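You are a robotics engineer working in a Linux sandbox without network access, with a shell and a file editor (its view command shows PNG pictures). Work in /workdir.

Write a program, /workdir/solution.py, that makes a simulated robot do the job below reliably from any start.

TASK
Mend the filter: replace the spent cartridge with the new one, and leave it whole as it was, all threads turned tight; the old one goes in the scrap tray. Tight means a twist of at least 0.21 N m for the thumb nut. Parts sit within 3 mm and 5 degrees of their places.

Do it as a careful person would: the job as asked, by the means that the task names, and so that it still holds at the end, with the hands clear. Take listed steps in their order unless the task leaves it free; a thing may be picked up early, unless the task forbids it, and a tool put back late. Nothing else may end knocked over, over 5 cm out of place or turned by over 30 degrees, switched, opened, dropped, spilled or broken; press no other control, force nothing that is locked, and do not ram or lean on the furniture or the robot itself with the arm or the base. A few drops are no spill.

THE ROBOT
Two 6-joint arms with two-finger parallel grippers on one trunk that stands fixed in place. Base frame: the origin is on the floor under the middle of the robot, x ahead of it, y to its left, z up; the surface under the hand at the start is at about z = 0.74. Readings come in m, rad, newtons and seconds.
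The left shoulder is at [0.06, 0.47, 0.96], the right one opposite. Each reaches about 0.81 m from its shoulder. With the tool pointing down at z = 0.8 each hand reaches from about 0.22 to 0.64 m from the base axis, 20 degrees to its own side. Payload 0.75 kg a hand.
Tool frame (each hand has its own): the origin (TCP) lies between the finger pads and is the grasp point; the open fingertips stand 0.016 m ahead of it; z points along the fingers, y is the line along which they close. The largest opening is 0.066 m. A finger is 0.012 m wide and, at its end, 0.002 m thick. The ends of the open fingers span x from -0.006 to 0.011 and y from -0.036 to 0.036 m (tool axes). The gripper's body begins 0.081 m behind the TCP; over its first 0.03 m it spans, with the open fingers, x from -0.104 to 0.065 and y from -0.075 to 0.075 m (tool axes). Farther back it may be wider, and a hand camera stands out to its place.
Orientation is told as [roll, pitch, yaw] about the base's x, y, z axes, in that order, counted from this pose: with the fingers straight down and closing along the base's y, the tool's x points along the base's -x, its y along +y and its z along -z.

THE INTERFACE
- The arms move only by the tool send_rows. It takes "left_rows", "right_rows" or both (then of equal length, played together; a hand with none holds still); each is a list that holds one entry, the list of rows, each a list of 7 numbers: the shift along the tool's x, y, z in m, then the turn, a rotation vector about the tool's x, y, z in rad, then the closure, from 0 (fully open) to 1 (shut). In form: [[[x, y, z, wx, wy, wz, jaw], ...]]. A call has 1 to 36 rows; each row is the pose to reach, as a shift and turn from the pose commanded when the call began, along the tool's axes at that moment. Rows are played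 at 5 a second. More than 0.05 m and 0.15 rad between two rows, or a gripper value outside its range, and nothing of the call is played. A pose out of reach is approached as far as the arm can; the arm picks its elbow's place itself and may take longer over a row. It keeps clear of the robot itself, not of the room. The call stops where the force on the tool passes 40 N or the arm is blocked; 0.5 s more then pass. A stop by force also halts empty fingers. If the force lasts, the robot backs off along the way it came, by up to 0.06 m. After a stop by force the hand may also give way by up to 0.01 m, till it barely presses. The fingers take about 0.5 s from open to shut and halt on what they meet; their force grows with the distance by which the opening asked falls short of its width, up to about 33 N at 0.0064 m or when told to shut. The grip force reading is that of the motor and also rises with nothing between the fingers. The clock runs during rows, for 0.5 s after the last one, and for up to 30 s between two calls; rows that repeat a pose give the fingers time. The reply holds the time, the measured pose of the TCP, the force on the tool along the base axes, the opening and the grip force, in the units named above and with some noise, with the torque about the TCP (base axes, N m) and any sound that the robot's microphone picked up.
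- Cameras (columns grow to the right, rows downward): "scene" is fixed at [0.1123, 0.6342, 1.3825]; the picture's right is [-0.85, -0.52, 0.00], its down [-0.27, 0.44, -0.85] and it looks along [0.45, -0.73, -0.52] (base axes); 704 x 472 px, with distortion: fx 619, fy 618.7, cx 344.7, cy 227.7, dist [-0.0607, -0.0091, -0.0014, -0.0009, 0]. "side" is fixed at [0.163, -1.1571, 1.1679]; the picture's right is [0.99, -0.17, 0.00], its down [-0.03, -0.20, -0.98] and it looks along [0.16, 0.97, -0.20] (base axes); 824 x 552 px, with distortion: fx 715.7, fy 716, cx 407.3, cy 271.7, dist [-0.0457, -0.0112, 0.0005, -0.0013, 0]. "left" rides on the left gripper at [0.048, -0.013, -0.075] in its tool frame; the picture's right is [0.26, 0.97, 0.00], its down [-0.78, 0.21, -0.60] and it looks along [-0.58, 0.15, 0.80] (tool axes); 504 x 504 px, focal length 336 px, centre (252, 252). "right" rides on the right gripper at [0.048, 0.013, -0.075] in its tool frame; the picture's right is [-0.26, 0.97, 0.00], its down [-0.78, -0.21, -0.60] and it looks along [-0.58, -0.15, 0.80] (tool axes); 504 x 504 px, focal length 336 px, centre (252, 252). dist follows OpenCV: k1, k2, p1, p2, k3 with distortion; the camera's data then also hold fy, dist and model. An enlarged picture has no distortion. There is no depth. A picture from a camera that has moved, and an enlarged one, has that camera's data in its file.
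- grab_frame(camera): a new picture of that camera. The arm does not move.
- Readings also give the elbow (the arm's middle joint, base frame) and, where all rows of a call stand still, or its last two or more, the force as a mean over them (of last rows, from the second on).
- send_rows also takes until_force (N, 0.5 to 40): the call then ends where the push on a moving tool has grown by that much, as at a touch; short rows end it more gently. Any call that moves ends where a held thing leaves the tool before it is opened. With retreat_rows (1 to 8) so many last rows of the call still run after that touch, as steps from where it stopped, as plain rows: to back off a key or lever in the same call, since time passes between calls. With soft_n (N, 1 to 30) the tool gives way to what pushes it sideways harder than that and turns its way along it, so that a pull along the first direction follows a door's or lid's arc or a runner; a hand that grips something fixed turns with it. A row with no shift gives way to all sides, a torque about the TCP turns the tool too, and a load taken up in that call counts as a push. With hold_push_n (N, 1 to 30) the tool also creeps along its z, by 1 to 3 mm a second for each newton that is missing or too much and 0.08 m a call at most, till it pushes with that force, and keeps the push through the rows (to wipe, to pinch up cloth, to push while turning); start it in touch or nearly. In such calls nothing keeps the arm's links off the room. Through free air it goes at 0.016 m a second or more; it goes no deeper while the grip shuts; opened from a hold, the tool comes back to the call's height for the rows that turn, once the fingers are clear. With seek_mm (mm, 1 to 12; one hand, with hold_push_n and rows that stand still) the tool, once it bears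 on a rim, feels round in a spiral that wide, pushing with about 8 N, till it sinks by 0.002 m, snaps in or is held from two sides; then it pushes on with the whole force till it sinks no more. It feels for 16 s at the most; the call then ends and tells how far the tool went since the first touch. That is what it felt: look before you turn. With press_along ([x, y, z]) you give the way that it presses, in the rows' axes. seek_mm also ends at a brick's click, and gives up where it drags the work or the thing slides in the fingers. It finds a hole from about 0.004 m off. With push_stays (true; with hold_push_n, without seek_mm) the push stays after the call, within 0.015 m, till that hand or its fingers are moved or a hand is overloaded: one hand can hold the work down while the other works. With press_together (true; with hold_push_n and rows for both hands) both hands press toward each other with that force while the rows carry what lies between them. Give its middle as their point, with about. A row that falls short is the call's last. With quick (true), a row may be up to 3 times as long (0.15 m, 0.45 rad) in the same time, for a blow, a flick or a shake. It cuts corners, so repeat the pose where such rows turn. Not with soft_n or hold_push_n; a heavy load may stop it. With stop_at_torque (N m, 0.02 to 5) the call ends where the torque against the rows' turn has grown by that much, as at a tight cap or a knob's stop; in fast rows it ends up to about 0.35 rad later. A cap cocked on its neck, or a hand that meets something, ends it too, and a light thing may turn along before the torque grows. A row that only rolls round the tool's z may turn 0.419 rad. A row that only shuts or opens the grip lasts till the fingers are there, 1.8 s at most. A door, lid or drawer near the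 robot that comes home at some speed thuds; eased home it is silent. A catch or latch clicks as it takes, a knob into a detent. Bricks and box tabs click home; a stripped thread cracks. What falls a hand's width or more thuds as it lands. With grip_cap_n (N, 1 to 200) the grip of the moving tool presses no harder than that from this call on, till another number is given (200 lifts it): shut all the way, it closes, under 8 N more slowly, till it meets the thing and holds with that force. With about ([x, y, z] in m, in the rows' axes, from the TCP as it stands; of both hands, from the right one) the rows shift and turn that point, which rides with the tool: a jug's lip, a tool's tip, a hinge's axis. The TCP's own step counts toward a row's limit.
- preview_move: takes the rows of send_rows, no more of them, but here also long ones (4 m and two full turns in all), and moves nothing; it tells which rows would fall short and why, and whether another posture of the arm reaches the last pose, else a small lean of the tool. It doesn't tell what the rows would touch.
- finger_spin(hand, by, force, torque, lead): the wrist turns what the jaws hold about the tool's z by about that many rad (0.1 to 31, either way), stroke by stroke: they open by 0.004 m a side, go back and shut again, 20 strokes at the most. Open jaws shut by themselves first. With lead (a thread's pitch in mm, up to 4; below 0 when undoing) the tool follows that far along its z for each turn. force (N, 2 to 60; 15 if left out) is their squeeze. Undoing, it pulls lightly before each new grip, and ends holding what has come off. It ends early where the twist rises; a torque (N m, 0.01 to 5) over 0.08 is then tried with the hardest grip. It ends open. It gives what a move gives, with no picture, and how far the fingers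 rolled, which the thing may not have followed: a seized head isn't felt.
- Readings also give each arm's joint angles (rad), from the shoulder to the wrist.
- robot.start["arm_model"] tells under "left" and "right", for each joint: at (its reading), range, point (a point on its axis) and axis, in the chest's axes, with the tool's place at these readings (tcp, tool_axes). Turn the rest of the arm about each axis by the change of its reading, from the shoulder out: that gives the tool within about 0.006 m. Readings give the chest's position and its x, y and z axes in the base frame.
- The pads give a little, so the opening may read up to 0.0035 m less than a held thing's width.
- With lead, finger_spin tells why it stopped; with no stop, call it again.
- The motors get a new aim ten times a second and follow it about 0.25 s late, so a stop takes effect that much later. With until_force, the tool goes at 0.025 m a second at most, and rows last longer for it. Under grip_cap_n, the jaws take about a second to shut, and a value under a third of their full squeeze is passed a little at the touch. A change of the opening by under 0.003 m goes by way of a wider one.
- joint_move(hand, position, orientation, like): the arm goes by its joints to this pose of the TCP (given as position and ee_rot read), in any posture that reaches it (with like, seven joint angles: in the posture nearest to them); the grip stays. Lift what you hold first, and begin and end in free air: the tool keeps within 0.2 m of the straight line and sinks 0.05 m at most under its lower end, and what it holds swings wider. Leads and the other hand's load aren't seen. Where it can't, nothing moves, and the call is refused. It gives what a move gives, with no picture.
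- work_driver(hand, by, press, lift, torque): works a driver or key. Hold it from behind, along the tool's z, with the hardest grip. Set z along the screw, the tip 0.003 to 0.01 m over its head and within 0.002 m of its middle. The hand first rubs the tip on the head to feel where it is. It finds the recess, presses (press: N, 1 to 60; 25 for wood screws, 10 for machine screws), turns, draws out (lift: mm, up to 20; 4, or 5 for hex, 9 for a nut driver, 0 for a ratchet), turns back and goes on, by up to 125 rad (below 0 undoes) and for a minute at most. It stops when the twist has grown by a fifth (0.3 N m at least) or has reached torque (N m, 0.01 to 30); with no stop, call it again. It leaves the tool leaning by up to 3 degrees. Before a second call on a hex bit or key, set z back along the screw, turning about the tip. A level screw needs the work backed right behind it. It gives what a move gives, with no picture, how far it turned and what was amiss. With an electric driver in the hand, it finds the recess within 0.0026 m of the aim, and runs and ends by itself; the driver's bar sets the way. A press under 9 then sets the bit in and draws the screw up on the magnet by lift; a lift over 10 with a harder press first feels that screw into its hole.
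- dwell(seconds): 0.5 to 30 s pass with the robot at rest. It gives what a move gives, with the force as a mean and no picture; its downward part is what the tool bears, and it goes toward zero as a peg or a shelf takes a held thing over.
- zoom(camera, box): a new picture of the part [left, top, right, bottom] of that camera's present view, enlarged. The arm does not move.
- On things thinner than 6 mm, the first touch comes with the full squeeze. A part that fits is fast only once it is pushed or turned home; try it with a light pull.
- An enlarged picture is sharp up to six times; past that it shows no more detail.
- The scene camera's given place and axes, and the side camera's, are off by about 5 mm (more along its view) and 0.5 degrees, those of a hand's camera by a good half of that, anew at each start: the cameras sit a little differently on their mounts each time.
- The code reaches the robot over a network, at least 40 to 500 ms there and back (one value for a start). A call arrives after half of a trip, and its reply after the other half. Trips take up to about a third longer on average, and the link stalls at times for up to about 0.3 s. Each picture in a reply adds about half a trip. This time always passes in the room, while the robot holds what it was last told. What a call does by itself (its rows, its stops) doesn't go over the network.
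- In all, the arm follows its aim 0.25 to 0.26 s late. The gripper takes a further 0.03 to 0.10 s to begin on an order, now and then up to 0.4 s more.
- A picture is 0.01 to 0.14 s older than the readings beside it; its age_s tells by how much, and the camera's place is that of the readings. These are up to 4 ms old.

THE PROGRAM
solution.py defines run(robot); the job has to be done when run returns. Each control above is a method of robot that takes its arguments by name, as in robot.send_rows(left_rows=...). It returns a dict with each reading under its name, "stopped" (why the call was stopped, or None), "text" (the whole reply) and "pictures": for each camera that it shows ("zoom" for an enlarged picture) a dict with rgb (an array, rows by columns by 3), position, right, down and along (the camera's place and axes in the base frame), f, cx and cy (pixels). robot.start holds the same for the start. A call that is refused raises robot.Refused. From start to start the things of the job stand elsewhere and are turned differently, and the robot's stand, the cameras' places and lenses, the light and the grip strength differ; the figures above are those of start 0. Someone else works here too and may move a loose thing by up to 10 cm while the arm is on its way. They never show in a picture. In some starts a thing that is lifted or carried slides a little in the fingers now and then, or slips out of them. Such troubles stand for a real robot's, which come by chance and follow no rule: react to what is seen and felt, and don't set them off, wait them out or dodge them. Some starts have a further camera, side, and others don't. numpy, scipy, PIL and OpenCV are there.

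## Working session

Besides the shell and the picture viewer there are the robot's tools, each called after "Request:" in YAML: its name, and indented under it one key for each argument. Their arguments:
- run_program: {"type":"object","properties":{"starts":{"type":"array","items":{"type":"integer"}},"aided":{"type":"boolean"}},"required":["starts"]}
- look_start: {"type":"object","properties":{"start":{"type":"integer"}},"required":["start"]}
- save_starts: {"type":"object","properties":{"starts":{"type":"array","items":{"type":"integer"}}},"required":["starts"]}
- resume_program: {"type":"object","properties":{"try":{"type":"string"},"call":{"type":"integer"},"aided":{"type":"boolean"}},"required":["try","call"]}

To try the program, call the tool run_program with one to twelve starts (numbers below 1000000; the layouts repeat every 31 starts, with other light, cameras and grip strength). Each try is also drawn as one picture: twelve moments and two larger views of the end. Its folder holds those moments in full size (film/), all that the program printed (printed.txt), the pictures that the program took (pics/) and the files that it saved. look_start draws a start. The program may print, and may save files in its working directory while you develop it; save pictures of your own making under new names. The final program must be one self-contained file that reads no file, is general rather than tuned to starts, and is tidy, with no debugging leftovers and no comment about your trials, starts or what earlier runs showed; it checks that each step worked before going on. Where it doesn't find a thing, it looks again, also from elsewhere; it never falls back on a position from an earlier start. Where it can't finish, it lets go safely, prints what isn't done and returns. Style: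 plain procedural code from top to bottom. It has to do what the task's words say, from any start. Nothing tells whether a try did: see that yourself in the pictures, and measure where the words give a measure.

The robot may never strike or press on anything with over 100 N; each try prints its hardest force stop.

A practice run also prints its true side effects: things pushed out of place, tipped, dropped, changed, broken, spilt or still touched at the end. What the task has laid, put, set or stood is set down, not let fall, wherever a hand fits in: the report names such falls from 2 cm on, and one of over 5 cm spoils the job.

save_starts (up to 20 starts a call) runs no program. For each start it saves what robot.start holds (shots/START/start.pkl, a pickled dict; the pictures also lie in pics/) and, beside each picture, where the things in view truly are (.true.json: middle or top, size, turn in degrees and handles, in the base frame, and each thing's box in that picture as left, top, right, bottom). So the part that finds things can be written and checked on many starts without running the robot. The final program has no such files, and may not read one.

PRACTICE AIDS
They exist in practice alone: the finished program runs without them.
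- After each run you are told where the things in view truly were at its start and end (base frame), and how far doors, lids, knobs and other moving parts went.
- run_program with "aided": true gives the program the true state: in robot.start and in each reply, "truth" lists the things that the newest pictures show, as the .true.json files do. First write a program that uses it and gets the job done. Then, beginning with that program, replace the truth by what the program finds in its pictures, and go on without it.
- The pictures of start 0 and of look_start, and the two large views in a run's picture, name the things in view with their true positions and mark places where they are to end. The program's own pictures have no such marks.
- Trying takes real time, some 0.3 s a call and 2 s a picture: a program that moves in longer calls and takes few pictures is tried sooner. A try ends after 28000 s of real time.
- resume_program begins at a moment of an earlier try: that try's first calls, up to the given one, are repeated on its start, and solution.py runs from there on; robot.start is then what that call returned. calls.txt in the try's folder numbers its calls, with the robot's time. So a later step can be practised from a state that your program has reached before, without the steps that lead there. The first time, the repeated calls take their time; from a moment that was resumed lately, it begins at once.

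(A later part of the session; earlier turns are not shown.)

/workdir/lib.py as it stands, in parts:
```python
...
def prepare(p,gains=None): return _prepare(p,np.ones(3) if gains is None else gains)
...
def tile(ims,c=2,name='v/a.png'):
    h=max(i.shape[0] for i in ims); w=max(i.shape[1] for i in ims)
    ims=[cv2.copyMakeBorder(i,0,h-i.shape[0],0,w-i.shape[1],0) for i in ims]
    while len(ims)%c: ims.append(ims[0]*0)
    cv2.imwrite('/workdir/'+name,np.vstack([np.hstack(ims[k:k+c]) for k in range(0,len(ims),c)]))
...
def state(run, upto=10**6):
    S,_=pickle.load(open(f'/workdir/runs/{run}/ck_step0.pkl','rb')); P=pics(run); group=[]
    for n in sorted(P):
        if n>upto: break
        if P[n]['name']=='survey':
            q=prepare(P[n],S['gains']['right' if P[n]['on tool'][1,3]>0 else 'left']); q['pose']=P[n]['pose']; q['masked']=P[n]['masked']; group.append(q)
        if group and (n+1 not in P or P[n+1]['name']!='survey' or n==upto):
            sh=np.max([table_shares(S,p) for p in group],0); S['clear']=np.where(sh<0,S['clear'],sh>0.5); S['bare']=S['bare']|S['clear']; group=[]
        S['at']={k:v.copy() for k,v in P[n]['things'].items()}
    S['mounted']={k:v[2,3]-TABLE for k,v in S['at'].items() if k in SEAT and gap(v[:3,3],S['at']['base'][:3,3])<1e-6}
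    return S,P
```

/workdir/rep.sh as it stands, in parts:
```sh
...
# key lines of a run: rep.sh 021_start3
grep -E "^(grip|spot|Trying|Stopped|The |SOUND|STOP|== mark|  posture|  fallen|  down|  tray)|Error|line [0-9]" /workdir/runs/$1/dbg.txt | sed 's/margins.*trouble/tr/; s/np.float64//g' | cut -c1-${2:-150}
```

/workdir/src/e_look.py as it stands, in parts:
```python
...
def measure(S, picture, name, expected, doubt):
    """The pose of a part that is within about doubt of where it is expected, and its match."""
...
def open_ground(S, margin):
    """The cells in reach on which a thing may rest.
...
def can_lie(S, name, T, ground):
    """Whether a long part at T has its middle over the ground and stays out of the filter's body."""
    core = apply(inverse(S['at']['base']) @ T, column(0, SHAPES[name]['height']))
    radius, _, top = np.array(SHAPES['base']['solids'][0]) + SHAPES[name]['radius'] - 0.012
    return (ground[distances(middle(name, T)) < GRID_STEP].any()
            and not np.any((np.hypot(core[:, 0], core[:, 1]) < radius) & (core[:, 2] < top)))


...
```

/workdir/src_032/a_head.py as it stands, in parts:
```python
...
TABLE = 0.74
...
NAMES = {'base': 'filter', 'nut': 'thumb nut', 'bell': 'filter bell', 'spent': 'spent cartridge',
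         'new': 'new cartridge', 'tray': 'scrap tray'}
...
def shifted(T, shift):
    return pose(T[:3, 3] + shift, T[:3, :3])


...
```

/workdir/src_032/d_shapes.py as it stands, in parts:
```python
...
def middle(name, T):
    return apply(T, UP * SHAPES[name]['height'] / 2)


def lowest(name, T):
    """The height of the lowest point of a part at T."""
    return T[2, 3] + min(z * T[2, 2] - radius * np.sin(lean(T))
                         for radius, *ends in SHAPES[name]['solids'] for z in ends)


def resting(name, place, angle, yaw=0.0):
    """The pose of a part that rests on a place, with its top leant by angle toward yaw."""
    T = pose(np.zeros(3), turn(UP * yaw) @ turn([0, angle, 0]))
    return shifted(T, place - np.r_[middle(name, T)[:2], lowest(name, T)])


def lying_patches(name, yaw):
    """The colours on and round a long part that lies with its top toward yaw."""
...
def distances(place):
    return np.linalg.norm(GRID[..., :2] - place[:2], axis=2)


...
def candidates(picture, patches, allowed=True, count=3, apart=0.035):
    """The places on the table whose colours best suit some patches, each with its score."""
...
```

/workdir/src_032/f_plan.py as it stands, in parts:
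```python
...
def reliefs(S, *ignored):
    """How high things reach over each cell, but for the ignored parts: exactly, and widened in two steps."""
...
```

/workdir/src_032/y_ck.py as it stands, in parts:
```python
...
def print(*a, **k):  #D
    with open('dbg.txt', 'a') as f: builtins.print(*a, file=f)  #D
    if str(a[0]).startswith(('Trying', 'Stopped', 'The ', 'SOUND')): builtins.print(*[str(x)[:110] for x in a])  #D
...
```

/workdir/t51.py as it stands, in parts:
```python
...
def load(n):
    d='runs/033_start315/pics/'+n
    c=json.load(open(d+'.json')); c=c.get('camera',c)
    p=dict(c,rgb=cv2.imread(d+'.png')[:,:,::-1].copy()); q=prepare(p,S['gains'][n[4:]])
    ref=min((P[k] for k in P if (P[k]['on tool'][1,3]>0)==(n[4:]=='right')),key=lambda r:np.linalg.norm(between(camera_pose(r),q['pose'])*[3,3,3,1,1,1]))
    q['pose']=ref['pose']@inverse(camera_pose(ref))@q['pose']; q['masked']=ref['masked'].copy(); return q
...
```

View /workdir/v/a.png

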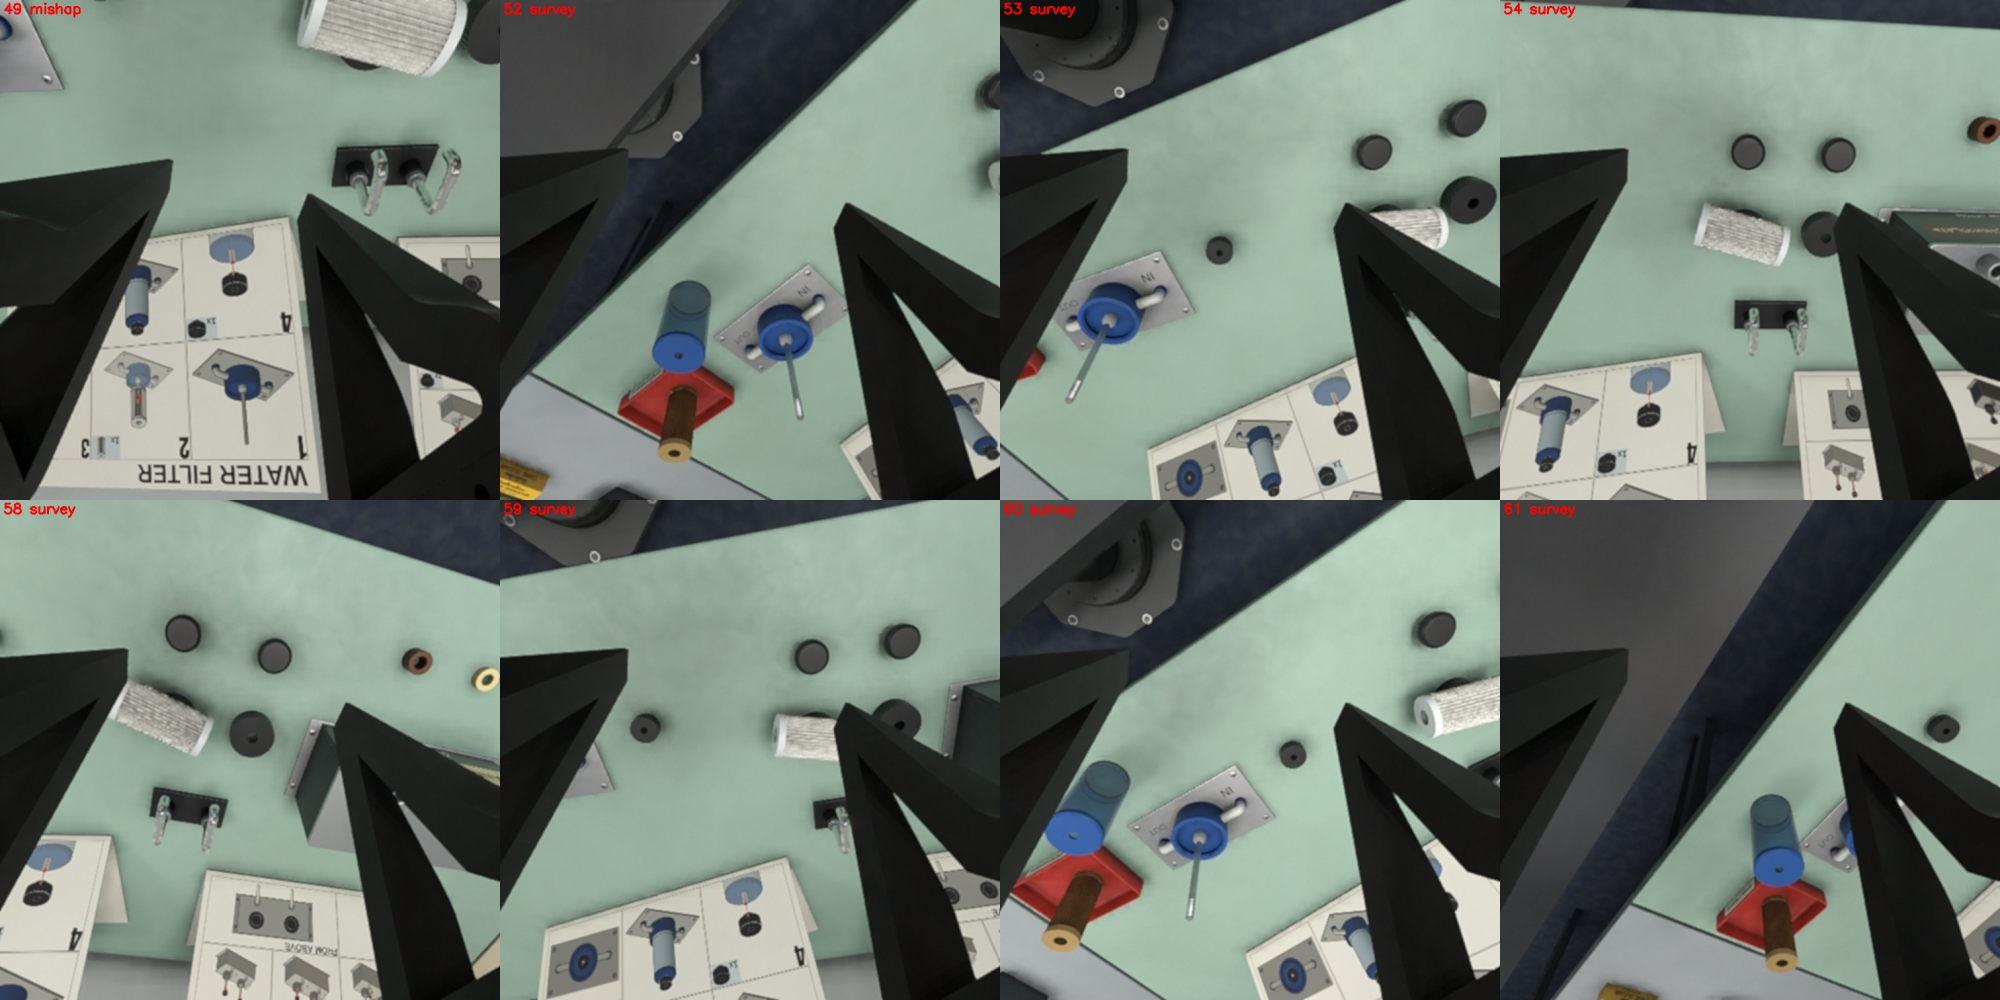

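```bash
cd /workdir; grep -H "^  fallen" runs/*/dbg.txt | sed 's/np.float64//g' | cut -c1-170; ls t*.py | tail -20; du -sh runs
```

```text
runs/021_start0/dbg.txt:  fallen [((0.53), [355.7, -5.2, 771.8]), ((0.5), [355.8, -5.2, 771.8]), ((0.45), [375.1, -4.4, 774.0])]
runs/021_start10/dbg.txt:  fallen [((0.58), [390.5, 71.6, 763.4]), ((0.53), [394.7, 69.5, 763.6]), ((0.5), [392.7, 69.2, 767.2])]
runs/021_start10/dbg.txt:  fallen [((0.65), [382.8, 66.6, 763.4]), ((0.64), [383.0, 66.6, 763.1]), ((0.63), [382.9, 66.9, 763.2])]
runs/021_start10/dbg.txt:  fallen [((0.58), [300.2, 305.0, 766.7]), ((0.57), [301.7, 304.1, 765.3]), ((0.57), [301.7, 304.1, 765.2])]
runs/021_start10/dbg.txt:  fallen [((0.45), [310.1, 71.2, 770.6]), ((0.42), [314.1, 74.1, 775.2]), ((0.4), [296.3, 71.5, 769.8])]
runs/021_start13/dbg.txt:  fallen [((0.54), [314.8, 228.4, 766.3]), ((0.54), [314.8, 228.5, 766.2]), ((0.52), [314.7, 228.5, 766.2])]
runs/021_start18/dbg.txt:  fallen [((0.44), [274.1, -30.3, 764.2]), ((0.35), [671.8, 204.7, 769.5]), ((0.35), [648.2, -165.5, 766.9])]
runs/021_start19/dbg.txt:  fallen [((0.65), [339.7, -158.8, 763.9]), ((0.62), [344.1, -155.4, 767.3]), ((0.62), [344.1, -155.4, 767.3])]
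runs/021_start19/dbg.txt:  fallen [((0.61), [384.9, 120.1, 763.8]), ((0.6), [384.7, 120.2, 763.9]), ((0.57), [392.7, 123.4, 764.5])]
runs/021_start22/dbg.txt:  fallen [((0.52), [453.2, -209.7, 779.1]), ((0.49), [453.2, -209.6, 779.1]), ((0.48), [453.2, -209.7, 779.1])]
runs/021_start22/dbg.txt:  fallen [((0.36), [705.6, 286.2, 772.7])]
runs/021_start23/dbg.txt:  fallen [((0.62), [385.1, 269.3, 763.7]), ((0.62), [385.1, 269.3, 763.7]), ((0.57), [385.1, 269.3, 763.7])]
runs/021_start23/dbg.txt:  fallen [((0.43), [418.6, -154.6, 771.8]), ((0.38), [416.0, -148.2, 777.3]), ((0.37), [429.1, -161.4, 777.0])]
runs/021_start23/dbg.txt:  fallen [((0.49), [335.0, -49.6, 769.9]), ((0.48), [335.0, -49.6, 770.0]), ((0.44), [322.6, -52.4, 770.5])]
runs/021_start23/dbg.txt:  fallen [((0.41), [244.2, -166.6, 771.3])]
runs/021_start3/dbg.txt:  fallen [((0.5), [608.0, 86.9, 763.8]), ((0.41), [700.1, 472.5, 772.8]), ((0.38), [622.1, 177.2, 770.9])]
runs/021_start5/dbg.txt:  fallen [((0.65), [435.3, 34.6, 764.9]), ((0.64), [435.5, 34.8, 764.4]), ((0.62), [434.5, 33.7, 765.9])]
runs/021_start5/dbg.txt:  fallen [((0.52), [486.6, 315.4, 764.6]), ((0.51), [486.7, 315.4, 764.5]), ((0.46), [486.7, 315.0, 765.3])]
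runs/021_start7/dbg.txt:  fallen [((0.55), [470.3, -109.3, 764.0]), ((0.55), [467.2, -110.4, 766.5]), ((0.54), [470.2, -109.4, 763.9])]
runs/021_start7/dbg.txt:  fallen [((0.43), [250.4, -231.6, 772.8]), ((0.39), [732.2, 574.5, 774.3]), ((0.36), [408.4, 143.6, 775.0])]
runs/021_start7/dbg.txt:  fallen [((0.38), [731.2, 574.0, 775.3]), ((0.36), [252.6, -262.0, 771.7]), ((0.31), [450.3, 46.4, 781.9])]
runs/021_start8/dbg.txt:  fallen [((0.57), [428.4, -146.5, 767.3]), ((0.55), [428.4, -146.5, 767.3]), ((0.55), [447.2, -145.0, 768.8])]
runs/021_start8/dbg.txt:  fallen [((0.56), [405.3, -164.7, 765.6]), ((0.55), [401.8, -158.1, 770.8]), ((0.54), [402.4, -159.1, 769.9])]
runs/021_start8/dbg.txt:  fallen [((0.6), [332.0, -55.0, 769.5]), ((0.59), [332.1, -55.0, 769.6]), ((0.43), [330.2, -48.0, 771.1])]
runs/021_start9/dbg.txt:  fallen [((0.48), [463.9, -158.4, 763.7]), ((0.44), [463.7, -158.4, 764.2]), ((0.42), [442.4, -158.5, 763.5])]
runs/021_start9/dbg.txt:  fallen [((0.57), [408.5, -155.5, 769.0]), ((0.54), [408.7, -155.5, 768.7]), ((0.51), [427.6, -149.2, 768.1])]
runs/021_start9/dbg.txt:  fallen []
runs/021_start9/dbg.txt:  fallen []
runs/022_start0/dbg.txt:  fallen [((0.56), [428.0, -115.9, 783.4]), ((0.43), [430.7, -113.4, 779.5]), ((0.43), [430.8, -113.2, 779.4])]
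runs/022_start0/dbg.txt:  fallen [((0.58), [304.8, 90.7, 763.5]), ((0.58), [304.7, 90.7, 763.6]), ((0.57), [304.8, 90.7, 763.6])]
runs/022_start0/dbg.txt:  fallen [((0.56), [272.9, -29.0, 770.7]), ((0.5), [274.7, -30.1, 771.3]), ((0.48), [273.0, -29.1, 770.8])]
runs/022_start10/dbg.txt:  fallen [((0.62), [500.0, 29.0, 763.9]), ((0.62), [500.0, 29.1, 763.8]), ((0.61), [500.1, 29.0, 763.6])]
runs/022_start10/dbg.txt:  fallen [((0.39), [383.3, 160.0, 771.2]), ((0.35), [383.2, 159.8, 771.4]), ((0.34), [629.6, -201.4, 780.8])]
runs/022_start10/dbg.txt:  fallen [((0.39), [384.4, 159.2, 769.5]), ((0.34), [620.8, -201.4, 780.7]), ((0.32), [410.5, 190.4, 773.7])]
runs/022_start10/dbg.txt:  fallen [((0.38), [383.3, 158.9, 771.5])]
runs/022_start10/dbg.txt:  fallen [((0.39), [383.9, 158.3, 770.5]), ((0.35), [615.6, -201.7, 780.7]), ((0.32), [329.8, -200.9, 780.6])]
runs/022_start10/dbg.txt:  fallen [((0.39), [382.9, 158.1, 771.7])]
runs/022_start13/dbg.txt:  fallen [((0.61), [284.2, 345.8, 765.4]), ((0.61), [284.2, 345.8, 765.4]), ((0.61), [284.2, 345.8, 765.4])]
runs/022_start18/dbg.txt:  fallen [((0.52), [392.1, -346.8, 767.4]), ((0.51), [388.9, -340.8, 767.2]), ((0.51), [393.5, -345.9, 768.4])]
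runs/022_start18/dbg.txt:  fallen [((0.56), [262.1, -9.6, 763.3]), ((0.54), [261.7, -9.1, 764.1]), ((0.53), [259.0, -13.4, 768.5])]
runs/022_start18/dbg.txt:  fallen []
runs/022_start18/dbg.txt:  fallen [((0.36), [220.7, -200.0, 778.4])]
runs/022_start18/dbg.txt:  fallen []
runs/022_start18/dbg.txt:  fallen [((0.36), [220.2, -199.4, 778.7])]
runs/022_start18/dbg.txt:  fallen []
runs/022_start18/dbg.txt:  fallen [((0.35), [220.5, -199.8, 778.2])]
runs/022_start18/dbg.txt:  fallen []
runs/022_start18/dbg.txt:  fallen [((0.35), [220.2, -198.4, 779.2])]
runs/022_start18/dbg.txt:  fallen []
runs/022_start18/dbg.txt:  fallen []
runs/022_start19/dbg.txt:  fallen [((0.66), [285.6, -177.3, 764.3]), ((0.64), [285.7, -177.3, 763.9]), ((0.6), [285.3, -178.6, 766.4])]
runs/022_start19/dbg.txt:  fallen [((0.66), [294.8, -174.2, 763.6]), ((0.66), [294.6, -174.1, 763.9]), ((0.66), [294.7, -174.2, 763.9])]
runs/022_start19/dbg.txt:  fallen [((0.5), [305.3, -0.6, 765.5]), ((0.38), [530.8, -233.9, 769.7]), ((0.37), [525.1, 92.6, 771.7])]
runs/022_start22/dbg.txt:  fallen []
runs/022_start22/dbg.txt:  fallen []
runs/022_start23/dbg.txt:  fallen [((0.62), [499.3, 229.6, 764.3]), ((0.58), [499.4, 229.8, 764.3]), ((0.58), [499.4, 229.9, 764.4])]
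runs/022_start23/dbg.txt:  fallen [((0.58), [516.0, 217.3, 764.7]), ((0.55), [516.2, 217.9, 764.9]), ((0.54), [516.1, 217.7, 764.9])]
runs/022_start23/dbg.txt:  fallen [((0.51), [307.4, -56.4, 769.8]), ((0.49), [307.4, -56.4, 769.9]), ((0.42), [307.4, -56.4, 769.8])]
runs/022_start3/dbg.txt:  fallen [((0.51), [428.6, -223.0, 766.5]), ((0.5), [431.2, -223.2, 764.1]), ((0.49), [430.6, -227.1, 763.9])]
runs/022_start3/dbg.txt:  fallen [((0.59), [513.9, 122.4, 765.0]), ((0.56), [513.9, 122.4, 765.0]), ((0.55), [514.0, 122.4, 765.0])]
runs/022_start3/dbg.txt:  fallen [((0.59), [312.1, 62.5, 763.9]), ((0.59), [312.1, 62.5, 764.0]), ((0.58), [310.1, 65.7, 764.8])]
runs/022_start3/dbg.txt:  fallen [((0.62), [341.8, 258.2, 769.5]), ((0.61), [342.6, 256.4, 769.8]), ((0.56), [341.8, 258.2, 769.5])]
runs/022_start5/dbg.txt:  fallen [((0.58), [477.2, 10.1, 766.8]), ((0.56), [470.0, 6.4, 766.0]), ((0.55), [477.2, 10.0, 767.0])]
runs/022_start5/dbg.txt:  fallen [((0.55), [525.0, 309.1, 763.6]), ((0.53), [524.8, 309.1, 763.7]), ((0.53), [521.1, 308.8, 764.9])]
runs/022_start5/dbg.txt:  fallen [((0.57), [419.0, 271.7, 769.5]), ((0.5), [419.0, 271.7, 769.5]), ((0.5), [419.0, 271.8, 769.5])]
runs/022_start5/dbg.txt:  fallen []
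runs/022_start5/dbg.txt:  fallen []
runs/022_start7/dbg.txt:  fallen [((0.51), [478.9, -127.2, 764.5]), ((0.5), [474.4, -123.6, 766.0]), ((0.5), [475.5, -123.0, 768.1])]
runs/022_start7/dbg.txt:  fallen [((0.49), [708.3, 291.7, 764.3]), ((0.47), [708.2, 291.8, 764.4]), ((0.47), [707.4, 293.1, 763.6])]
runs/022_start8/dbg.txt:  fallen [((0.54), [440.7, -170.5, 767.9]), ((0.53), [440.9, -170.4, 767.9]), ((0.51), [439.0, -174.5, 763.7])]
runs/022_start8/dbg.txt:  fallen [((0.5), [270.6, 132.7, 770.9]), ((0.46), [270.6, 132.7, 771.0]), ((0.42), [271.3, 133.1, 772.2])]
runs/022_start9/dbg.txt:  fallen [((0.44), [440.1, -182.1, 767.2]), ((0.44), [441.3, -184.2, 763.9]), ((0.44), [440.9, -183.3, 764.1])]
runs/022_start9/dbg.txt:  fallen [((0.58), [371.5, 327.7, 766.4]), ((0.54), [372.5, 329.1, 764.2]), ((0.53), [372.6, 329.1, 764.0])]
runs/029_start212/dbg.txt:  fallen []
runs/029_start212/dbg.txt:  fallen []
runs/030_start202/dbg.txt:  fallen [((0.43), [401.5, 200.5, 770.7]), ((0.43), [401.5, 200.4, 770.7]), ((0.43), [401.6, 200.4, 770.7])]
runs/030_start207/dbg.txt:  fallen []
runs/030_start208/dbg.txt:  fallen [((0.45), [650.3, 297.7, 769.5]), ((0.43), [650.2, 297.3, 769.7]), ((0.41), [646.0, 297.4, 771.9])]
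runs/030_start208/dbg.txt:  fallen [((0.57), [429.8, 328.1, 770.7]), ((0.53), [442.8, 313.9, 769.9]), ((0.51), [429.9, 328.1, 770.5])]
runs/030_start215/dbg.txt:  fallen []
runs/030_start215/dbg.txt:  fallen []
runs/031_start80/dbg.txt:  fallen []
runs/036_start314/dbg.txt:  fallen [((0.62), [335.9, 86.8, 769.4]), ((0.57), [335.9, 86.7, 769.5]), ((0.57), [338.4, 82.5, 770.6])]
runs/036_start314/dbg.txt:  fallen []
runs/036_start314/dbg.txt:  fallen []
runs/036_start325/dbg.txt:  fallen [((0.65), [346.8, -25.4, 766.3]), ((0.65), [346.8, -25.4, 766.3]), ((0.59), [354.3, -23.2, 765.8])]
runs/036_start325/dbg.txt:  fallen [((0.56), [346.0, 595.8, 765.5]), ((0.37), [432.5, 98.0, 768.0]), ((0.25), [410.5, 48.9, 779.8])]
runs/036_start66/dbg.txt:  fallen []
runs/036_start66/dbg.txt:  fallen [((0.36), [439.9, 91.0, 778.9])]
runs/036_start66/dbg.txt:  fallen [((0.37), [700.7, 328.1, 772.9]), ((0.35), [702.6, 328.0, 771.0])]
t42.py
t43.py
t44.py
t45.py
t46.py
t47.py
t48.py
t49.py
t5.py
t50.py
t51.py
t52.py
t53.py
t54.py
t6.py
t60.py
t7.py
t8.py
t9.py
tr.py
13G	runs
```

```bash
cd /workdir; grep -l spot_fallen t*.py; for f in $(grep -l spot_fallen t*.py | tail -2); do echo "## $f"; cat $f; done; cat t48.py
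```

```text
t18.py
t21.py
t22.py
t27.py
## t22.py
from lib import *
import lib,builtins
out=[]
lib.print=lambda *a,**k: out.append(' '.join(map(str,a)))
cases=pickle.load(open('cases.pkl','rb'))
def pp(p0):
    p=prepare(p0); p['pose']=p0['pose']; p['masked']=p0['masked']; return p
st=pickle.load(open('shots/0/start.pkl','rb'))
for c in cases[int(sys.argv[1])::2]:
    name=c['name']; P=[pp(p) for p in c['pics']]
    b=lambda ps:np.any([on_grid(p, colour_maps(p)['table'], 0, 0.0) > 0.5 for p in ps], 0)
    S={'at':dict(c['pics'][0]['things']),'bare':b(list(map(pp,c['first']))+P)}
    S['mounted']={k:0.03 for k in ('spent','bell') if k in S['at'] and gap(S['at'][k][:3,3],S['at']['base'][:3,3])<0.01}
    for h in HANDS: S[h]=make_arm(st,h); S[h]['bare']=b(P)
    how='stand' if spot_thing(S,P[:2],name) or spot_thing(S,P[2:],name) else 'fallen' if spot_fallen(S,P,name) else None
    out.clear(); t0=time.time()
    try:
        hand,tilt,roll=choose_grip(S,name); arm=S[hand]
        tool=approach(arm,name,S['at'][name],tilt,roll); q0=arm['at'].copy(); q0=backward(arm,tool_pose(arm,tool[:3,3],0),q0); q0[5]=roll*arm['spin']*-1
        arm['q']=backward(arm,tool,q0); take_hold(S,hand,name,S['at'][name])
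        s=suits(S,hand,name,tilt)
        if not s: free_spot(S,hand)
    except Unfinished as e: out.append(str(e))
    builtins.print(c['run'][9:],' | '.join(o.replace('.0,',',').replace('.0]',']') for o in out)[5:210],'q5 %.2f q7 %.2f'%(arm['q'][3],arm['q'][5]),'%.0fs'%(time.time()-t0),flush=True)
## t27.py
from lib import *
cases=pickle.load(open('cases.pkl','rb'))
st=pickle.load(open('shots/0/start.pkl','rb'))
def pp(p0):
    p=prepare(p0); p['pose']=p0['pose']; p['masked']=p0['masked']; return p
ims=[]
for c in cases:
    if (c['run'][9:],c['name']) not in (('19','new'),('2','nut')): continue
    name=c['name']; P=[pp(p) for p in c['pics']]
    S={'at':dict(c['pics'][0]['things']),'bare':np.any([on_grid(p, colour_maps(p)['table'], 0, 0.0) > 0.5 for p in map(pp,c['first'])], 0),'finds':[]}
    for h in HANDS: S[h]=make_arm(st,h)
    print('CASE',name,mm(c['centre']),mm(S['at']['base'][:3,3]))
    spot_thing(S,P[:2],name) or spot_thing(S,P[2:],name) or spot_fallen(S,P,name)
    ims+=[draw(p,[(S['at'][name],all_round(name))],1) for p in P[:4]]
tile(ims,4)
import pickle,glob,sys,numpy as np
for d in sorted(glob.glob('runs/0[123]*_*')):
    try: L=pickle.load(open(d+'/log.pkl','rb'))
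    except Exception: continue
    L=[e for e in L if isinstance(e,dict)]
    N={'nut':'thumb nut','bell':'filter bell','spent':'spent cartridge','new':'new cartridge'}
    base=next((e['centre'] for e in L if e.get('name')=='filter bell' and e['kind']=='truth'),None)
    if base is None: continue
    for i,e in enumerate(L):
        if e.get('kind')=='move' and e['stopped'] and 'left the tool' in e['stopped'] and e.get('holds'):
            prev=[x for x in L[:i] if x.get('kind')=='move'][-1]
            after=[x for x in L[i:] if x.get('kind')=='truth' and x['name']==N[e['holds']]][:3]
            print(d[5:],e['holds'],'t %d'%e['t'],e['stopped'][11:17],'from',np.round((prev['tcp'][:3,3]-np.r_[base[:2],0.74])*1e3).astype(int),'to',np.round((e['tcp'][:3,3]-np.r_[base[:2],0.74])*1e3).astype(int),'->',after and (np.round((after[-1]['centre']-np.r_[base[:2],0.74])*1e3).astype(int).tolist(),after[-1]['tilt']))
```

```bash
cd /workdir; export OPENBLAS_NUM_THREADS=1; cat > t61.py <<'E'
# collects the cases of lost long parts: state, six survey pictures, truth
from lib import *
import lib,builtins,re,os
lib.print=lambda *a,**k: None
cases=[]
for d in sorted(glob.glob('runs/02[12]_*')+glob.glob('runs/029_*')+glob.glob('runs/03[0-9]_*')):
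    if not os.path.exists(d+'/dbg.txt') or 'fallen' not in open(d+'/dbg.txt').read(): continue
    run=d[5:]; L=[e for e in pickle.load(open(d+'/log.pkl','rb')) if isinstance(e,dict)]
    held=None; P=None
    for i,e in enumerate(L):
        if e.get('kind')=='move' and e.get('holds'): held=e['holds']
        if e.get('kind')=='pic' and e['name']=='on rod?' and held in('new','bell','spent'):
            nxt=[(j,x) for j,x in enumerate(L) if j>i and x.get('kind')=='pic'][:8]
            grp=[]
            for j,x in nxt:
                if x['name']!='survey': break
                grp.append((j,x))
            grp=grp[:6]
            if len(grp)<4: continue
            tr=[x for x in L[:grp[-1][0]+5] if x.get('kind')=='truth' and x['name']==NAMES[held]][-1]
            try: S,P=state(run,grp[-1][1]['n'])
            except Exception as ex: builtins.print(run,'skip',repr(ex)[:60]); break
            ps=[]
            for j,x in grp:
                p=P[x['n']]; ps.append({k:v for k,v in p.items() if k not in('image','glare')})
            S['mounted'].pop(held,None)
            cases.append(dict(run=run,n=e['n'],name=held,S=S,pics=ps,centre=np.array(tr['centre']),tilt=tr['tilt']))
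            builtins.print(run,e['n'],held,tr['centre'],tr['tilt'],len(ps),flush=True)
pickle.dump(cases,open('cases2.pkl','wb'))
E
time python3 t61.py 2>&1 | tail -90
```

```text
021_start0 skip KeyError('gains')
021_start10 skip KeyError('gains')
021_start13 skip KeyError('gains')
021_start18 skip KeyError('gains')
021_start19 skip KeyError('gains')
021_start22 skip KeyError('gains')
021_start23 skip KeyError('gains')
021_start3 skip KeyError('gains')
021_start5 skip KeyError('gains')
021_start7 skip KeyError('gains')
021_start8 skip KeyError('gains')
021_start9 skip KeyError('gains')
022_start0 skip KeyError('gains')
022_start10 skip KeyError('gains')
022_start13 skip KeyError('gains')
022_start18 skip KeyError('gains')
022_start19 skip KeyError('gains')
022_start22 skip KeyError('gains')
022_start23 skip KeyError('gains')
022_start3 skip KeyError('gains')
022_start5 skip KeyError('gains')
022_start7 skip KeyError('gains')
022_start8 skip KeyError('gains')
022_start9 skip KeyError('gains')
029_start212 98 bell [0.055, 0.3, 0.029] 90 6
030_start202 62 new [0.414, 0.187, 0.763] 90 6
030_start208 30 bell [0.646, 0.295, 0.769] 90 6
030_start208 80 bell [0.428, 0.319, 0.769] 90 6
030_start215 30 bell [0.402, -0.043, 0.893] 41 6
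036_start314 31 bell [0.335, 0.084, 0.769] 90 6
036_start314 48 bell [-0.056, 0.36, 0.029] 90 6
036_start325 51 new [0.344, -0.026, 0.765] 88 6
036_start325 68 new [0.336, 0.593, 0.763] 90 6
036_start66 51 new [0.486, 0.42, 0.785] 90 6
036_start66 73 new [0.486, 0.42, 0.785] 90 6
real	1m19.484s
user	1m11.198s
sys	0m6.944s
```

```bash
cd /workdir; export OPENBLAS_NUM_THREADS=1; sed -i "s/S,_=pickle.load(open(f'\/workdir\/runs\/{run}\/ck_step0.pkl','rb')); P=pics(run); group=\[\]/S,_=pickle.load(open(f'\/workdir\/runs\/{run}\/ck_step0.pkl','rb')); P=pics(run); group=[]; S.setdefault('gains',{h:np.ones(3) for h in HANDS}); S['clear']=S.get('clear',False); S['bare']=S.get('bare',False)/" lib.py; time python3 t61.py 2>&1 | tail -90 | awk '{print $1,$2,$3,$4,$5,$6,$7}' | paste - - ; ls -la cases2.pkl
```

```text
021_start0 41 spent [0.427, -0.095, 0.787] 0	021_start0 86 bell [0.352, -0.019, 0.771] 93
021_start10 41 spent [0.376, 0.044, 0.766] 91	021_start10 57 spent [0.366, 0.041, 0.763] 90
021_start10 85 new [0.287, 0.279, 0.763] 90	021_start10 135 bell [0.296, 0.047, 0.769] 90
021_start13 41 spent [0.428, -0.059, 0.791] 0	021_start13 66 new [0.318, 0.234, 0.763] 90
021_start18 41 spent [0.375, -0.279, 0.791] 0	021_start18 66 new [0.26, -0.035, 0.763] 90
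021_start19 41 spent [0.345, -0.159, 0.767] 90	021_start19 69 new [0.391, 0.116, 0.763] 90
021_start22 41 spent [0.439, -0.196, 0.782] 111	021_start22 69 new [0.155, 0.097, 0.069] 90
021_start23 41 spent [0.429, -0.216, 0.791] 0	021_start23 66 new [0.367, 0.284, 0.763] 90
021_start23 105 bell [0.416, -0.138, 0.769] 90	021_start23 141 bell [0.316, -0.037, 0.769] 90
021_start23 168 bell [0.231, -0.157, 0.769] 90	021_start3 41 spent [0.429, -0.15, 0.791] 0
021_start3 66 new [0.603, 0.121, 0.763] 90	021_start5 41 spent [0.468, 0.036, 0.767] 90
021_start5 69 new [0.515, 0.319, 0.763] 90	021_start7 41 spent [0.478, -0.125, 0.767] 90
021_start7 69 new [0.161, 0.315, 0.023] 90	021_start7 80 new [0.161, 0.315, 0.023] 90
021_start8 41 spent [0.43, -0.147, 0.767] 90	021_start8 64 spent [0.414, -0.163, 0.767] 90
021_start8 112 bell [0.339, -0.05, 0.769] 90	021_start9 41 spent [0.424, -0.168, 0.767] 90
021_start9 57 spent [0.393, -0.164, 0.767] 90	022_start0 41 spent [0.426, -0.103, 0.782] 61
022_start0 69 new [0.304, 0.1, 0.763] 90	022_start0 122 bell [0.275, -0.013, 0.769] 90
022_start10 41 spent [0.511, 0.038, 0.763] 90	022_start10 69 new [-0.048, 0.609, 0.023] 90
022_start10 84 new [-0.048, 0.609, 0.023] 90	022_start10 99 new [-0.048, 0.609, 0.023] 90
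022_start10 114 new [-0.048, 0.609, 0.023] 90	022_start10 129 new [-0.048, 0.609, 0.023] 90
022_start13 41 spent [0.438, -0.057, 0.791] 0	022_start13 55 new [0.286, 0.352, 0.763] 90
022_start18 51 spent [0.379, -0.347, 0.767] 90	022_start18 68 new [0.248, -0.015, 0.763] 90
022_start18 124 bell [0.205, -0.19, 0.792] 180	022_start18 146 bell [0.205, -0.19, 0.792] 180
022_start18 168 bell [0.205, -0.19, 0.792] 180	022_start18 190 bell [0.205, -0.19, 0.792] 180
022_start18 212 bell [0.205, -0.19, 0.792] 180	022_start19 51 spent [0.287, -0.182, 0.763] 90
022_start19 67 spent [0.296, -0.179, 0.763] 90	022_start19 94 new [0.305, -0.008, 0.763] 90
022_start22 41 spent [0.72, -0.408, 0.763] 90	022_start23 41 spent [0.421, -0.208, 0.791] 0
022_start23 55 new [0.491, 0.226, 0.763] 90	022_start23 71 new [0.507, 0.213, 0.763] 90
022_start23 105 bell [0.317, -0.1, 0.792] 0	022_start3 41 spent [0.43, -0.23, 0.767] 90
022_start3 58 new [0.514, 0.111, 0.765] 92	022_start3 85 new [0.314, 0.051, 0.763] 90
022_start3 124 bell [0.344, 0.244, 0.769] 90	022_start5 41 spent [0.468, -0.003, 0.765] 87
022_start5 69 new [0.53, 0.298, 0.763] 90	022_start5 103 bell [0.319, 0.187, 0.959] 0
022_start5 135 bell [0.319, 0.187, 0.959] 0	022_start7 41 spent [0.483, -0.142, 0.767] 90
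022_start7 58 new [0.711, 0.275, 0.763] 90	022_start8 41 spent [0.445, -0.169, 0.767] 90
022_start8 79 bell [0.279, 0.13, 0.769] 90	022_start9 41 spent [0.429, -0.173, 0.767] 90
022_start9 58 new [0.362, 0.333, 0.763] 90	029_start212 98 bell [0.055, 0.3, 0.029] 90
030_start202 62 new [0.414, 0.187, 0.763] 90	030_start208 30 bell [0.646, 0.295, 0.769] 90
030_start208 80 bell [0.428, 0.319, 0.769] 90	030_start215 30 bell [0.402, -0.043, 0.893] 41
036_start314 31 bell [0.335, 0.084, 0.769] 90	036_start314 48 bell [-0.056, 0.36, 0.029] 90
036_start325 51 new [0.344, -0.026, 0.765] 88	036_start325 68 new [0.336, 0.593, 0.763] 90
036_start66 51 new [0.486, 0.42, 0.785] 90	036_start66 73 new [0.486, 0.42, 0.785] 90
-rw-r--r-- 1 agent agent 510599887 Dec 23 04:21 cases2.pkl
real	3m46.063s
user	3m38.180s
sys	0m5.718s
```

```bash
cd /workdir; export OPENBLAS_NUM_THREADS=1; cat > t62.py <<'E'
from lib import *
import lib,builtins
lib.print=lambda *a,**k: None
cases=pickle.load(open('cases2.pkl','rb')); variant=sys.argv[1]
def fallen(S,pictures,name):
    ground,finds=open_ground(S,0.0),[]
    if variant!='old':
        ground=cv2.morphologyEx(ground.astype(np.uint8),cv2.MORPH_CLOSE,cv2.getStructuringElement(cv2.MORPH_ELLIPSE,(17,17)))>0
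        ground&=distances(S['at']['base'][:3,3])>0.045
    for picture in pictures:
        guesses=[(score,resting(name,place,np.pi/2,yaw)) for yaw in np.arange(16)*np.pi/8 for place,score in candidates(picture,lying_patches(name,yaw),ground,2)]
        for score,guess in sorted(guesses,key=lambda g:-g[0])[:8]:
            T,match=measure(S,picture,name,guess,0.008)
            if match*score>0.3 and can_lie(S,name,T,ground):
                sunk,ray=max(TABLE-lowest(name,T),0),picture['pose'][:3,3]-middle(name,T)
                finds.append((match*score-4*sunk,shifted(T,ray*sunk/ray[2]),match,score))
    return finds
res=[]; seen=set()
for c in cases:
    key=(c['run'],tuple(c['centre']))
    if key in seen or c['tilt']<30 : continue
    seen.add(key)
    S=c['S']; P=[]
    for p0 in c['pics']:
        p=prepare(p0,S['gains']['right' if p0['on tool'][1,3]>0 else 'left']); p['pose']=p0['pose']; p['masked']=p0['masked']; P.append(p)
    f=fallen(S,P,c['name'])
    err=lambda T:np.linalg.norm(middle(c['name'],T)[:2]-c['centre'][:2])
    good=[x for x in f if err(x[1])<0.05 and c['centre'][2]>0.7]; bad=[x for x in f if not(err(x[1])<0.05 and c['centre'][2]>0.7)]
    g=max(good,key=lambda x:x[0],default=None); b=max(bad,key=lambda x:x[0],default=None)
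    builtins.print(c['run'],c['n'],c['name'],'z%.3f'%c['centre'][2],'| good',g and '%.2f (m %.2f s %.2f) z %.3f'%(g[0],g[2],g[3],middle(c['name'],g[1])[2]),'| bad',b and '%.2f (m %.2f s %.2f) %s'%(b[0],b[2],b[3],np.round(middle(c['name'],b[1]),2)),flush=True)
E
(python3 t62.py old > o62a.txt 2>&1 &); timeout 570 python3 t62.py new > o62b.txt 2>&1; sleep 5; paste -d'\n' o62a.txt o62b.txt | awk 'NR%2{a=$0;next}{if(a==$0)print "= " a; else {print "o " a; print "n " $0}}'
```

```text
= 021_start0 86 bell z0.771 | good None | bad None
= 021_start10 41 spent z0.766 | good 0.58 (m 0.60 s 0.96) z 0.763 | bad None
= 021_start10 57 spent z0.763 | good 0.65 (m 0.65 s 1.00) z 0.763 | bad None
= 021_start10 85 new z0.763 | good 0.58 (m 0.58 s 1.00) z 0.767 | bad None
= 021_start10 135 bell z0.769 | good 0.45 (m 0.51 s 0.92) z 0.771 | bad None
= 021_start13 66 new z0.763 | good 0.54 (m 0.60 s 0.93) z 0.766 | bad 0.42 (m 0.52 s 0.80) [ 0.26 -0.19  0.77]
= 021_start18 66 new z0.763 | good None | bad 0.36 (m 0.41 s 0.88) [0.66 0.16 0.77]
= 021_start19 41 spent z0.767 | good 0.65 (m 0.65 s 1.00) z 0.764 | bad None
= 021_start19 69 new z0.763 | good 0.61 (m 0.62 s 0.99) z 0.764 | bad 0.35 (m 0.43 s 0.80) [ 0.36 -0.39  0.77]
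= 021_start22 41 spent z0.782 | good 0.52 (m 0.56 s 1.00) z 0.779 | bad 0.27 (m 0.36 s 0.95) [ 0.45 -0.25  0.78]
= 021_start22 69 new z0.069 | good None | bad 0.37 (m 0.43 s 0.84) [0.71 0.29 0.77]
= 021_start23 66 new z0.763 | good 0.62 (m 0.63 s 0.99) z 0.764 | bad None
= 021_start23 105 bell z0.769 | good 0.43 (m 0.52 s 0.83) z 0.772 | bad None
= 021_start23 141 bell z0.769 | good 0.49 (m 0.51 s 1.00) z 0.770 | bad None
= 021_start23 168 bell z0.769 | good 0.41 (m 0.50 s 0.81) z 0.771 | bad None
= 021_start3 66 new z0.763 | good 0.50 (m 0.59 s 0.86) z 0.764 | bad 0.41 (m 0.50 s 0.81) [0.7  0.47 0.77]
= 021_start5 41 spent z0.767 | good 0.65 (m 0.65 s 1.00) z 0.765 | bad None
= 021_start5 69 new z0.763 | good 0.51 (m 0.53 s 0.96) z 0.765 | bad 0.28 (m 0.38 s 0.94) [0.39 0.18 0.78]
= 021_start7 41 spent z0.767 | good 0.55 (m 0.55 s 1.00) z 0.764 | bad None
o 021_start7 69 new z0.023 | good None | bad 0.41 (m 0.48 s 0.85) [0.73 0.57 0.77]
n 021_start7 69 new z0.023 | good None | bad 0.33 (m 0.40 s 0.88) [0.73 0.57 0.77]
= 021_start8 41 spent z0.767 | good 0.57 (m 0.60 s 0.96) z 0.767 | bad 0.24 (m 0.38 s 0.90) [ 0.4  -0.09  0.79]
= 021_start8 64 spent z0.767 | good 0.56 (m 0.56 s 1.00) z 0.766 | bad 0.35 (m 0.46 s 0.84) [ 0.44 -0.23  0.77]
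= 021_start8 112 bell z0.769 | good 0.60 (m 0.61 s 1.00) z 0.770 | bad None
= 021_start9 41 spent z0.767 | good 0.48 (m 0.49 s 1.00) z 0.764 | bad None
= 021_start9 57 spent z0.767 | good 0.57 (m 0.58 s 0.98) z 0.769 | bad None
= 022_start0 41 spent z0.782 | good 0.56 (m 0.61 s 0.94) z 0.783 | bad 0.31 (m 0.36 s 0.95) [ 0.45 -0.18  0.78]
= 022_start0 69 new z0.763 | good 0.58 (m 0.58 s 1.00) z 0.764 | bad 0.40 (m 0.50 s 0.82) [0.69 0.5  0.77]
= 022_start0 122 bell z0.769 | good 0.56 (m 0.60 s 0.93) z 0.771 | bad None
= 022_start10 41 spent z0.763 | good 0.62 (m 0.62 s 1.00) z 0.764 | bad None
= 022_start10 69 new z0.023 | good None | bad 0.34 (m 0.61 s 0.62) [ 0.63 -0.2   0.78]
= 022_start13 55 new z0.763 | good 0.61 (m 0.64 s 0.98) z 0.765 | bad 0.41 (m 0.51 s 0.80) [ 0.26 -0.19  0.77]
= 022_start18 51 spent z0.767 | good 0.52 (m 0.57 s 0.91) z 0.767 | bad None
= 022_start18 68 new z0.763 | good None | bad 0.46 (m 0.52 s 0.89) [0.67 0.21 0.77]
= 022_start18 124 bell z0.792 | good None | bad None
= 022_start19 51 spent z0.763 | good 0.66 (m 0.66 s 1.00) z 0.764 | bad None
= 022_start19 67 spent z0.763 | good 0.66 (m 0.67 s 1.00) z 0.764 | bad 0.29 (m 0.48 s 0.69) [ 0.28 -0.24  0.77]
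o 022_start19 94 new z0.763 | good 0.51 (m 0.57 s 0.97) z 0.766 | bad 0.34 (m 0.38 s 0.89) [ 0.53 -0.07  0.78]
n 022_start19 94 new z0.763 | good 0.51 (m 0.57 s 0.97) z 0.766 | bad 0.40 (m 0.41 s 0.96) [0.4  0.45 0.78]
= 022_start22 41 spent z0.763 | good None | bad None
= 022_start23 55 new z0.763 | good 0.62 (m 0.63 s 0.99) z 0.764 | bad 0.49 (m 0.54 s 0.91) [0.64 0.19 0.78]
= 022_start23 71 new z0.763 | good 0.58 (m 0.60 s 0.98) z 0.765 | bad 0.49 (m 0.54 s 0.91) [0.64 0.19 0.78]
= 022_start3 41 spent z0.767 | good 0.51 (m 0.53 s 0.96) z 0.766 | bad None
= 022_start3 58 new z0.765 | good 0.59 (m 0.62 s 0.98) z 0.765 | bad 0.37 (m 0.54 s 0.76) [ 0.46 -0.27  0.76]
o 022_start3 85 new z0.763 | good 0.59 (m 0.60 s 1.00) z 0.764 | bad 0.40 (m 0.49 s 0.82) [0.69 0.52 0.77]
n 022_start3 85 new z0.763 | good 0.59 (m 0.60 s 1.00) z 0.764 | bad 0.43 (m 0.48 s 0.91) [0.62 0.22 0.77]
= 022_start3 124 bell z0.769 | good 0.62 (m 0.66 s 0.95) z 0.769 | bad None
= 022_start5 41 spent z0.765 | good 0.58 (m 0.60 s 1.00) z 0.767 | bad 0.43 (m 0.46 s 0.93) [ 0.35 -0.44  0.79]
o 022_start5 69 new z0.763 | good 0.55 (m 0.57 s 0.99) z 0.764 | bad 0.27 (m 0.38 s 0.91) [0.42 0.2  0.77]
n 022_start5 69 new z0.763 | good 0.55 (m 0.57 s 0.99) z 0.764 | bad 0.38 (m 0.38 s 1.00) [ 0.34 -0.41  0.77]
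= 022_start7 41 spent z0.767 | good 0.51 (m 0.51 s 0.99) z 0.764 | bad None
= 022_start7 58 new z0.763 | good 0.56 (m 0.56 s 1.00) z 0.764 | bad 0.34 (m 0.46 s 0.73) [ 0.43 -0.21  0.78]
= 022_start8 41 spent z0.767 | good 0.54 (m 0.58 s 0.99) z 0.768 | bad None
= 022_start8 79 bell z0.769 | good 0.50 (m 0.63 s 0.78) z 0.771 | bad None
= 022_start9 41 spent z0.767 | good 0.44 (m 0.45 s 0.97) z 0.767 | bad None
= 022_start9 58 new z0.763 | good 0.58 (m 0.59 s 0.98) z 0.766 | bad 0.37 (m 0.42 s 0.88) [0.43 0.09 0.77]
= 029_start212 98 bell z0.029 | good None | bad None
o 030_start202 62 new z0.763 | good 0.43 (m 0.52 s 0.95) z 0.771 | bad 0.22 (m 0.36 s 0.96) [ 0.46 -0.02  0.78]
n 030_start202 62 new z0.763 | good 0.43 (m 0.52 s 0.95) z 0.771 | bad 0.34 (m 0.42 s 0.81) [0.74 0.56 0.77]
= 030_start208 30 bell z0.769 | good 0.45 (m 0.58 s 0.82) z 0.770 | bad None
= 030_start208 80 bell z0.769 | good 0.57 (m 0.65 s 0.89) z 0.771 | bad None
= 030_start215 30 bell z0.893 | good None | bad None
= 036_start314 31 bell z0.769 | good 0.62 (m 0.64 s 0.98) z 0.769 | bad None
= 036_start314 48 bell z0.029 | good None | bad None
o 036_start325 51 new z0.765 | good 0.65 (m 0.68 s 0.96) z 0.766 | bad 0.38 (m 0.47 s 0.81) [0.71 0.51 0.77]
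n 036_start325 51 new z0.765 | good 0.65 (m 0.68 s 0.96) z 0.766 | bad 0.42 (m 0.50 s 0.84) [ 0.58 -0.2   0.77]
= 036_start325 68 new z0.763 | good 0.56 (m 0.57 s 0.98) z 0.766 | bad 0.37 (m 0.43 s 0.88) [0.43 0.1  0.77]
o 036_start66 51 new z0.785 | good None | bad 0.28 (m 0.37 s 0.91) [ 0.45 -0.02  0.78]
n 036_start66 51 new z0.785 | good 0.55 (m 0.55 s 1.00) z 0.765 | bad 0.28 (m 0.37 s 0.91) [ 0.45 -0.02  0.78]
```

```bash
cd /workdir; export OPENBLAS_NUM_THREADS=1; cat > t63.py <<'E'
from lib import *
import lib,builtins
lib.print=lambda *a,**k: None
cases=pickle.load(open('cases2.pkl','rb')); ims=[]
want=[('036_start325',68),('036_start66',51),('021_start18',66),('022_start18',68),('021_start0',86),('036_start314',31),('030_start208',80),('030_start202',62)]
for c in cases:
    if (c['run'],c['n']) not in want: continue
    S=c['S']; h=reliefs(S,c['name'])[0]-TABLE
    im=cv2.applyColorMap(np.clip(h/0.26*255,0,255).astype(np.uint8),cv2.COLORMAP_TURBO); im[h==0]=(200,230,200)
    im=cv2.resize(im,None,fx=4,fy=4,interpolation=cv2.INTER_NEAREST)
    x,y=c['centre'][:2]; cv2.circle(im,(int((y+0.6)/0.005*4),int((x-0.12)/0.005*4)),18,(0,0,0),2)
    im=im[::-1,::-1].copy(); cv2.putText(im,c['run'],(5,20),0,0.7,(255,255,255),2); ims.append(im)
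tile(ims,2)
E
python3 t63.py; python3 - <<'E'
import json,glob
for s in ('0','15'):
    for f in glob.glob(f'/workdir/shots/{s}/**/*scene*.true.json',recursive=True):
        d=json.load(open(f)); d=d if isinstance(d,list) else d.get('things',d)
        for t in d: print(s,t['name'],t.get('centre') or t.get('top'),t.get('size'))
E
```

```text
0 new cartridge [0.347, 0.113, 0.787] [0.046, 0.046, 0.094]
0 filter bell [0.433, 0.02, 0.822] [0.058, 0.058, 0.104]
0 thumb nut [0.433, 0.02, 0.884] [0.032, 0.032, 0.021]
0 spent cartridge [0.433, 0.02, 0.817] [0.046, 0.046, 0.094]
0 scrap [0.423, -0.195, 0.744] [0.144, 0.114]
0 scrap tray [0.423, -0.195, 0.754] [0.15, 0.12, 0.028]
0 plunger knob [0.353, 0.375, 0.752] [0.036, 0.036, 0.024]
15 new cartridge [0.316, -0.026, 0.787] [0.046, 0.046, 0.094]
15 filter bell [0.433, 0.02, 0.822] [0.058, 0.058, 0.104]
15 thumb nut [0.433, 0.02, 0.884] [0.032, 0.032, 0.021]
15 spent cartridge [0.433, 0.02, 0.817] [0.046, 0.046, 0.094]
15 scrap [0.423, -0.195, 0.744] [0.144, 0.114]
15 scrap tray [0.423, -0.195, 0.754] [0.15, 0.12, 0.028]
15 leaflet [0.65, -0.043, 0.873] [0.42, 0.193, 0.265]
15 plunger knob [0.353, 0.375, 0.752] [0.036, 0.036, 0.024]
```

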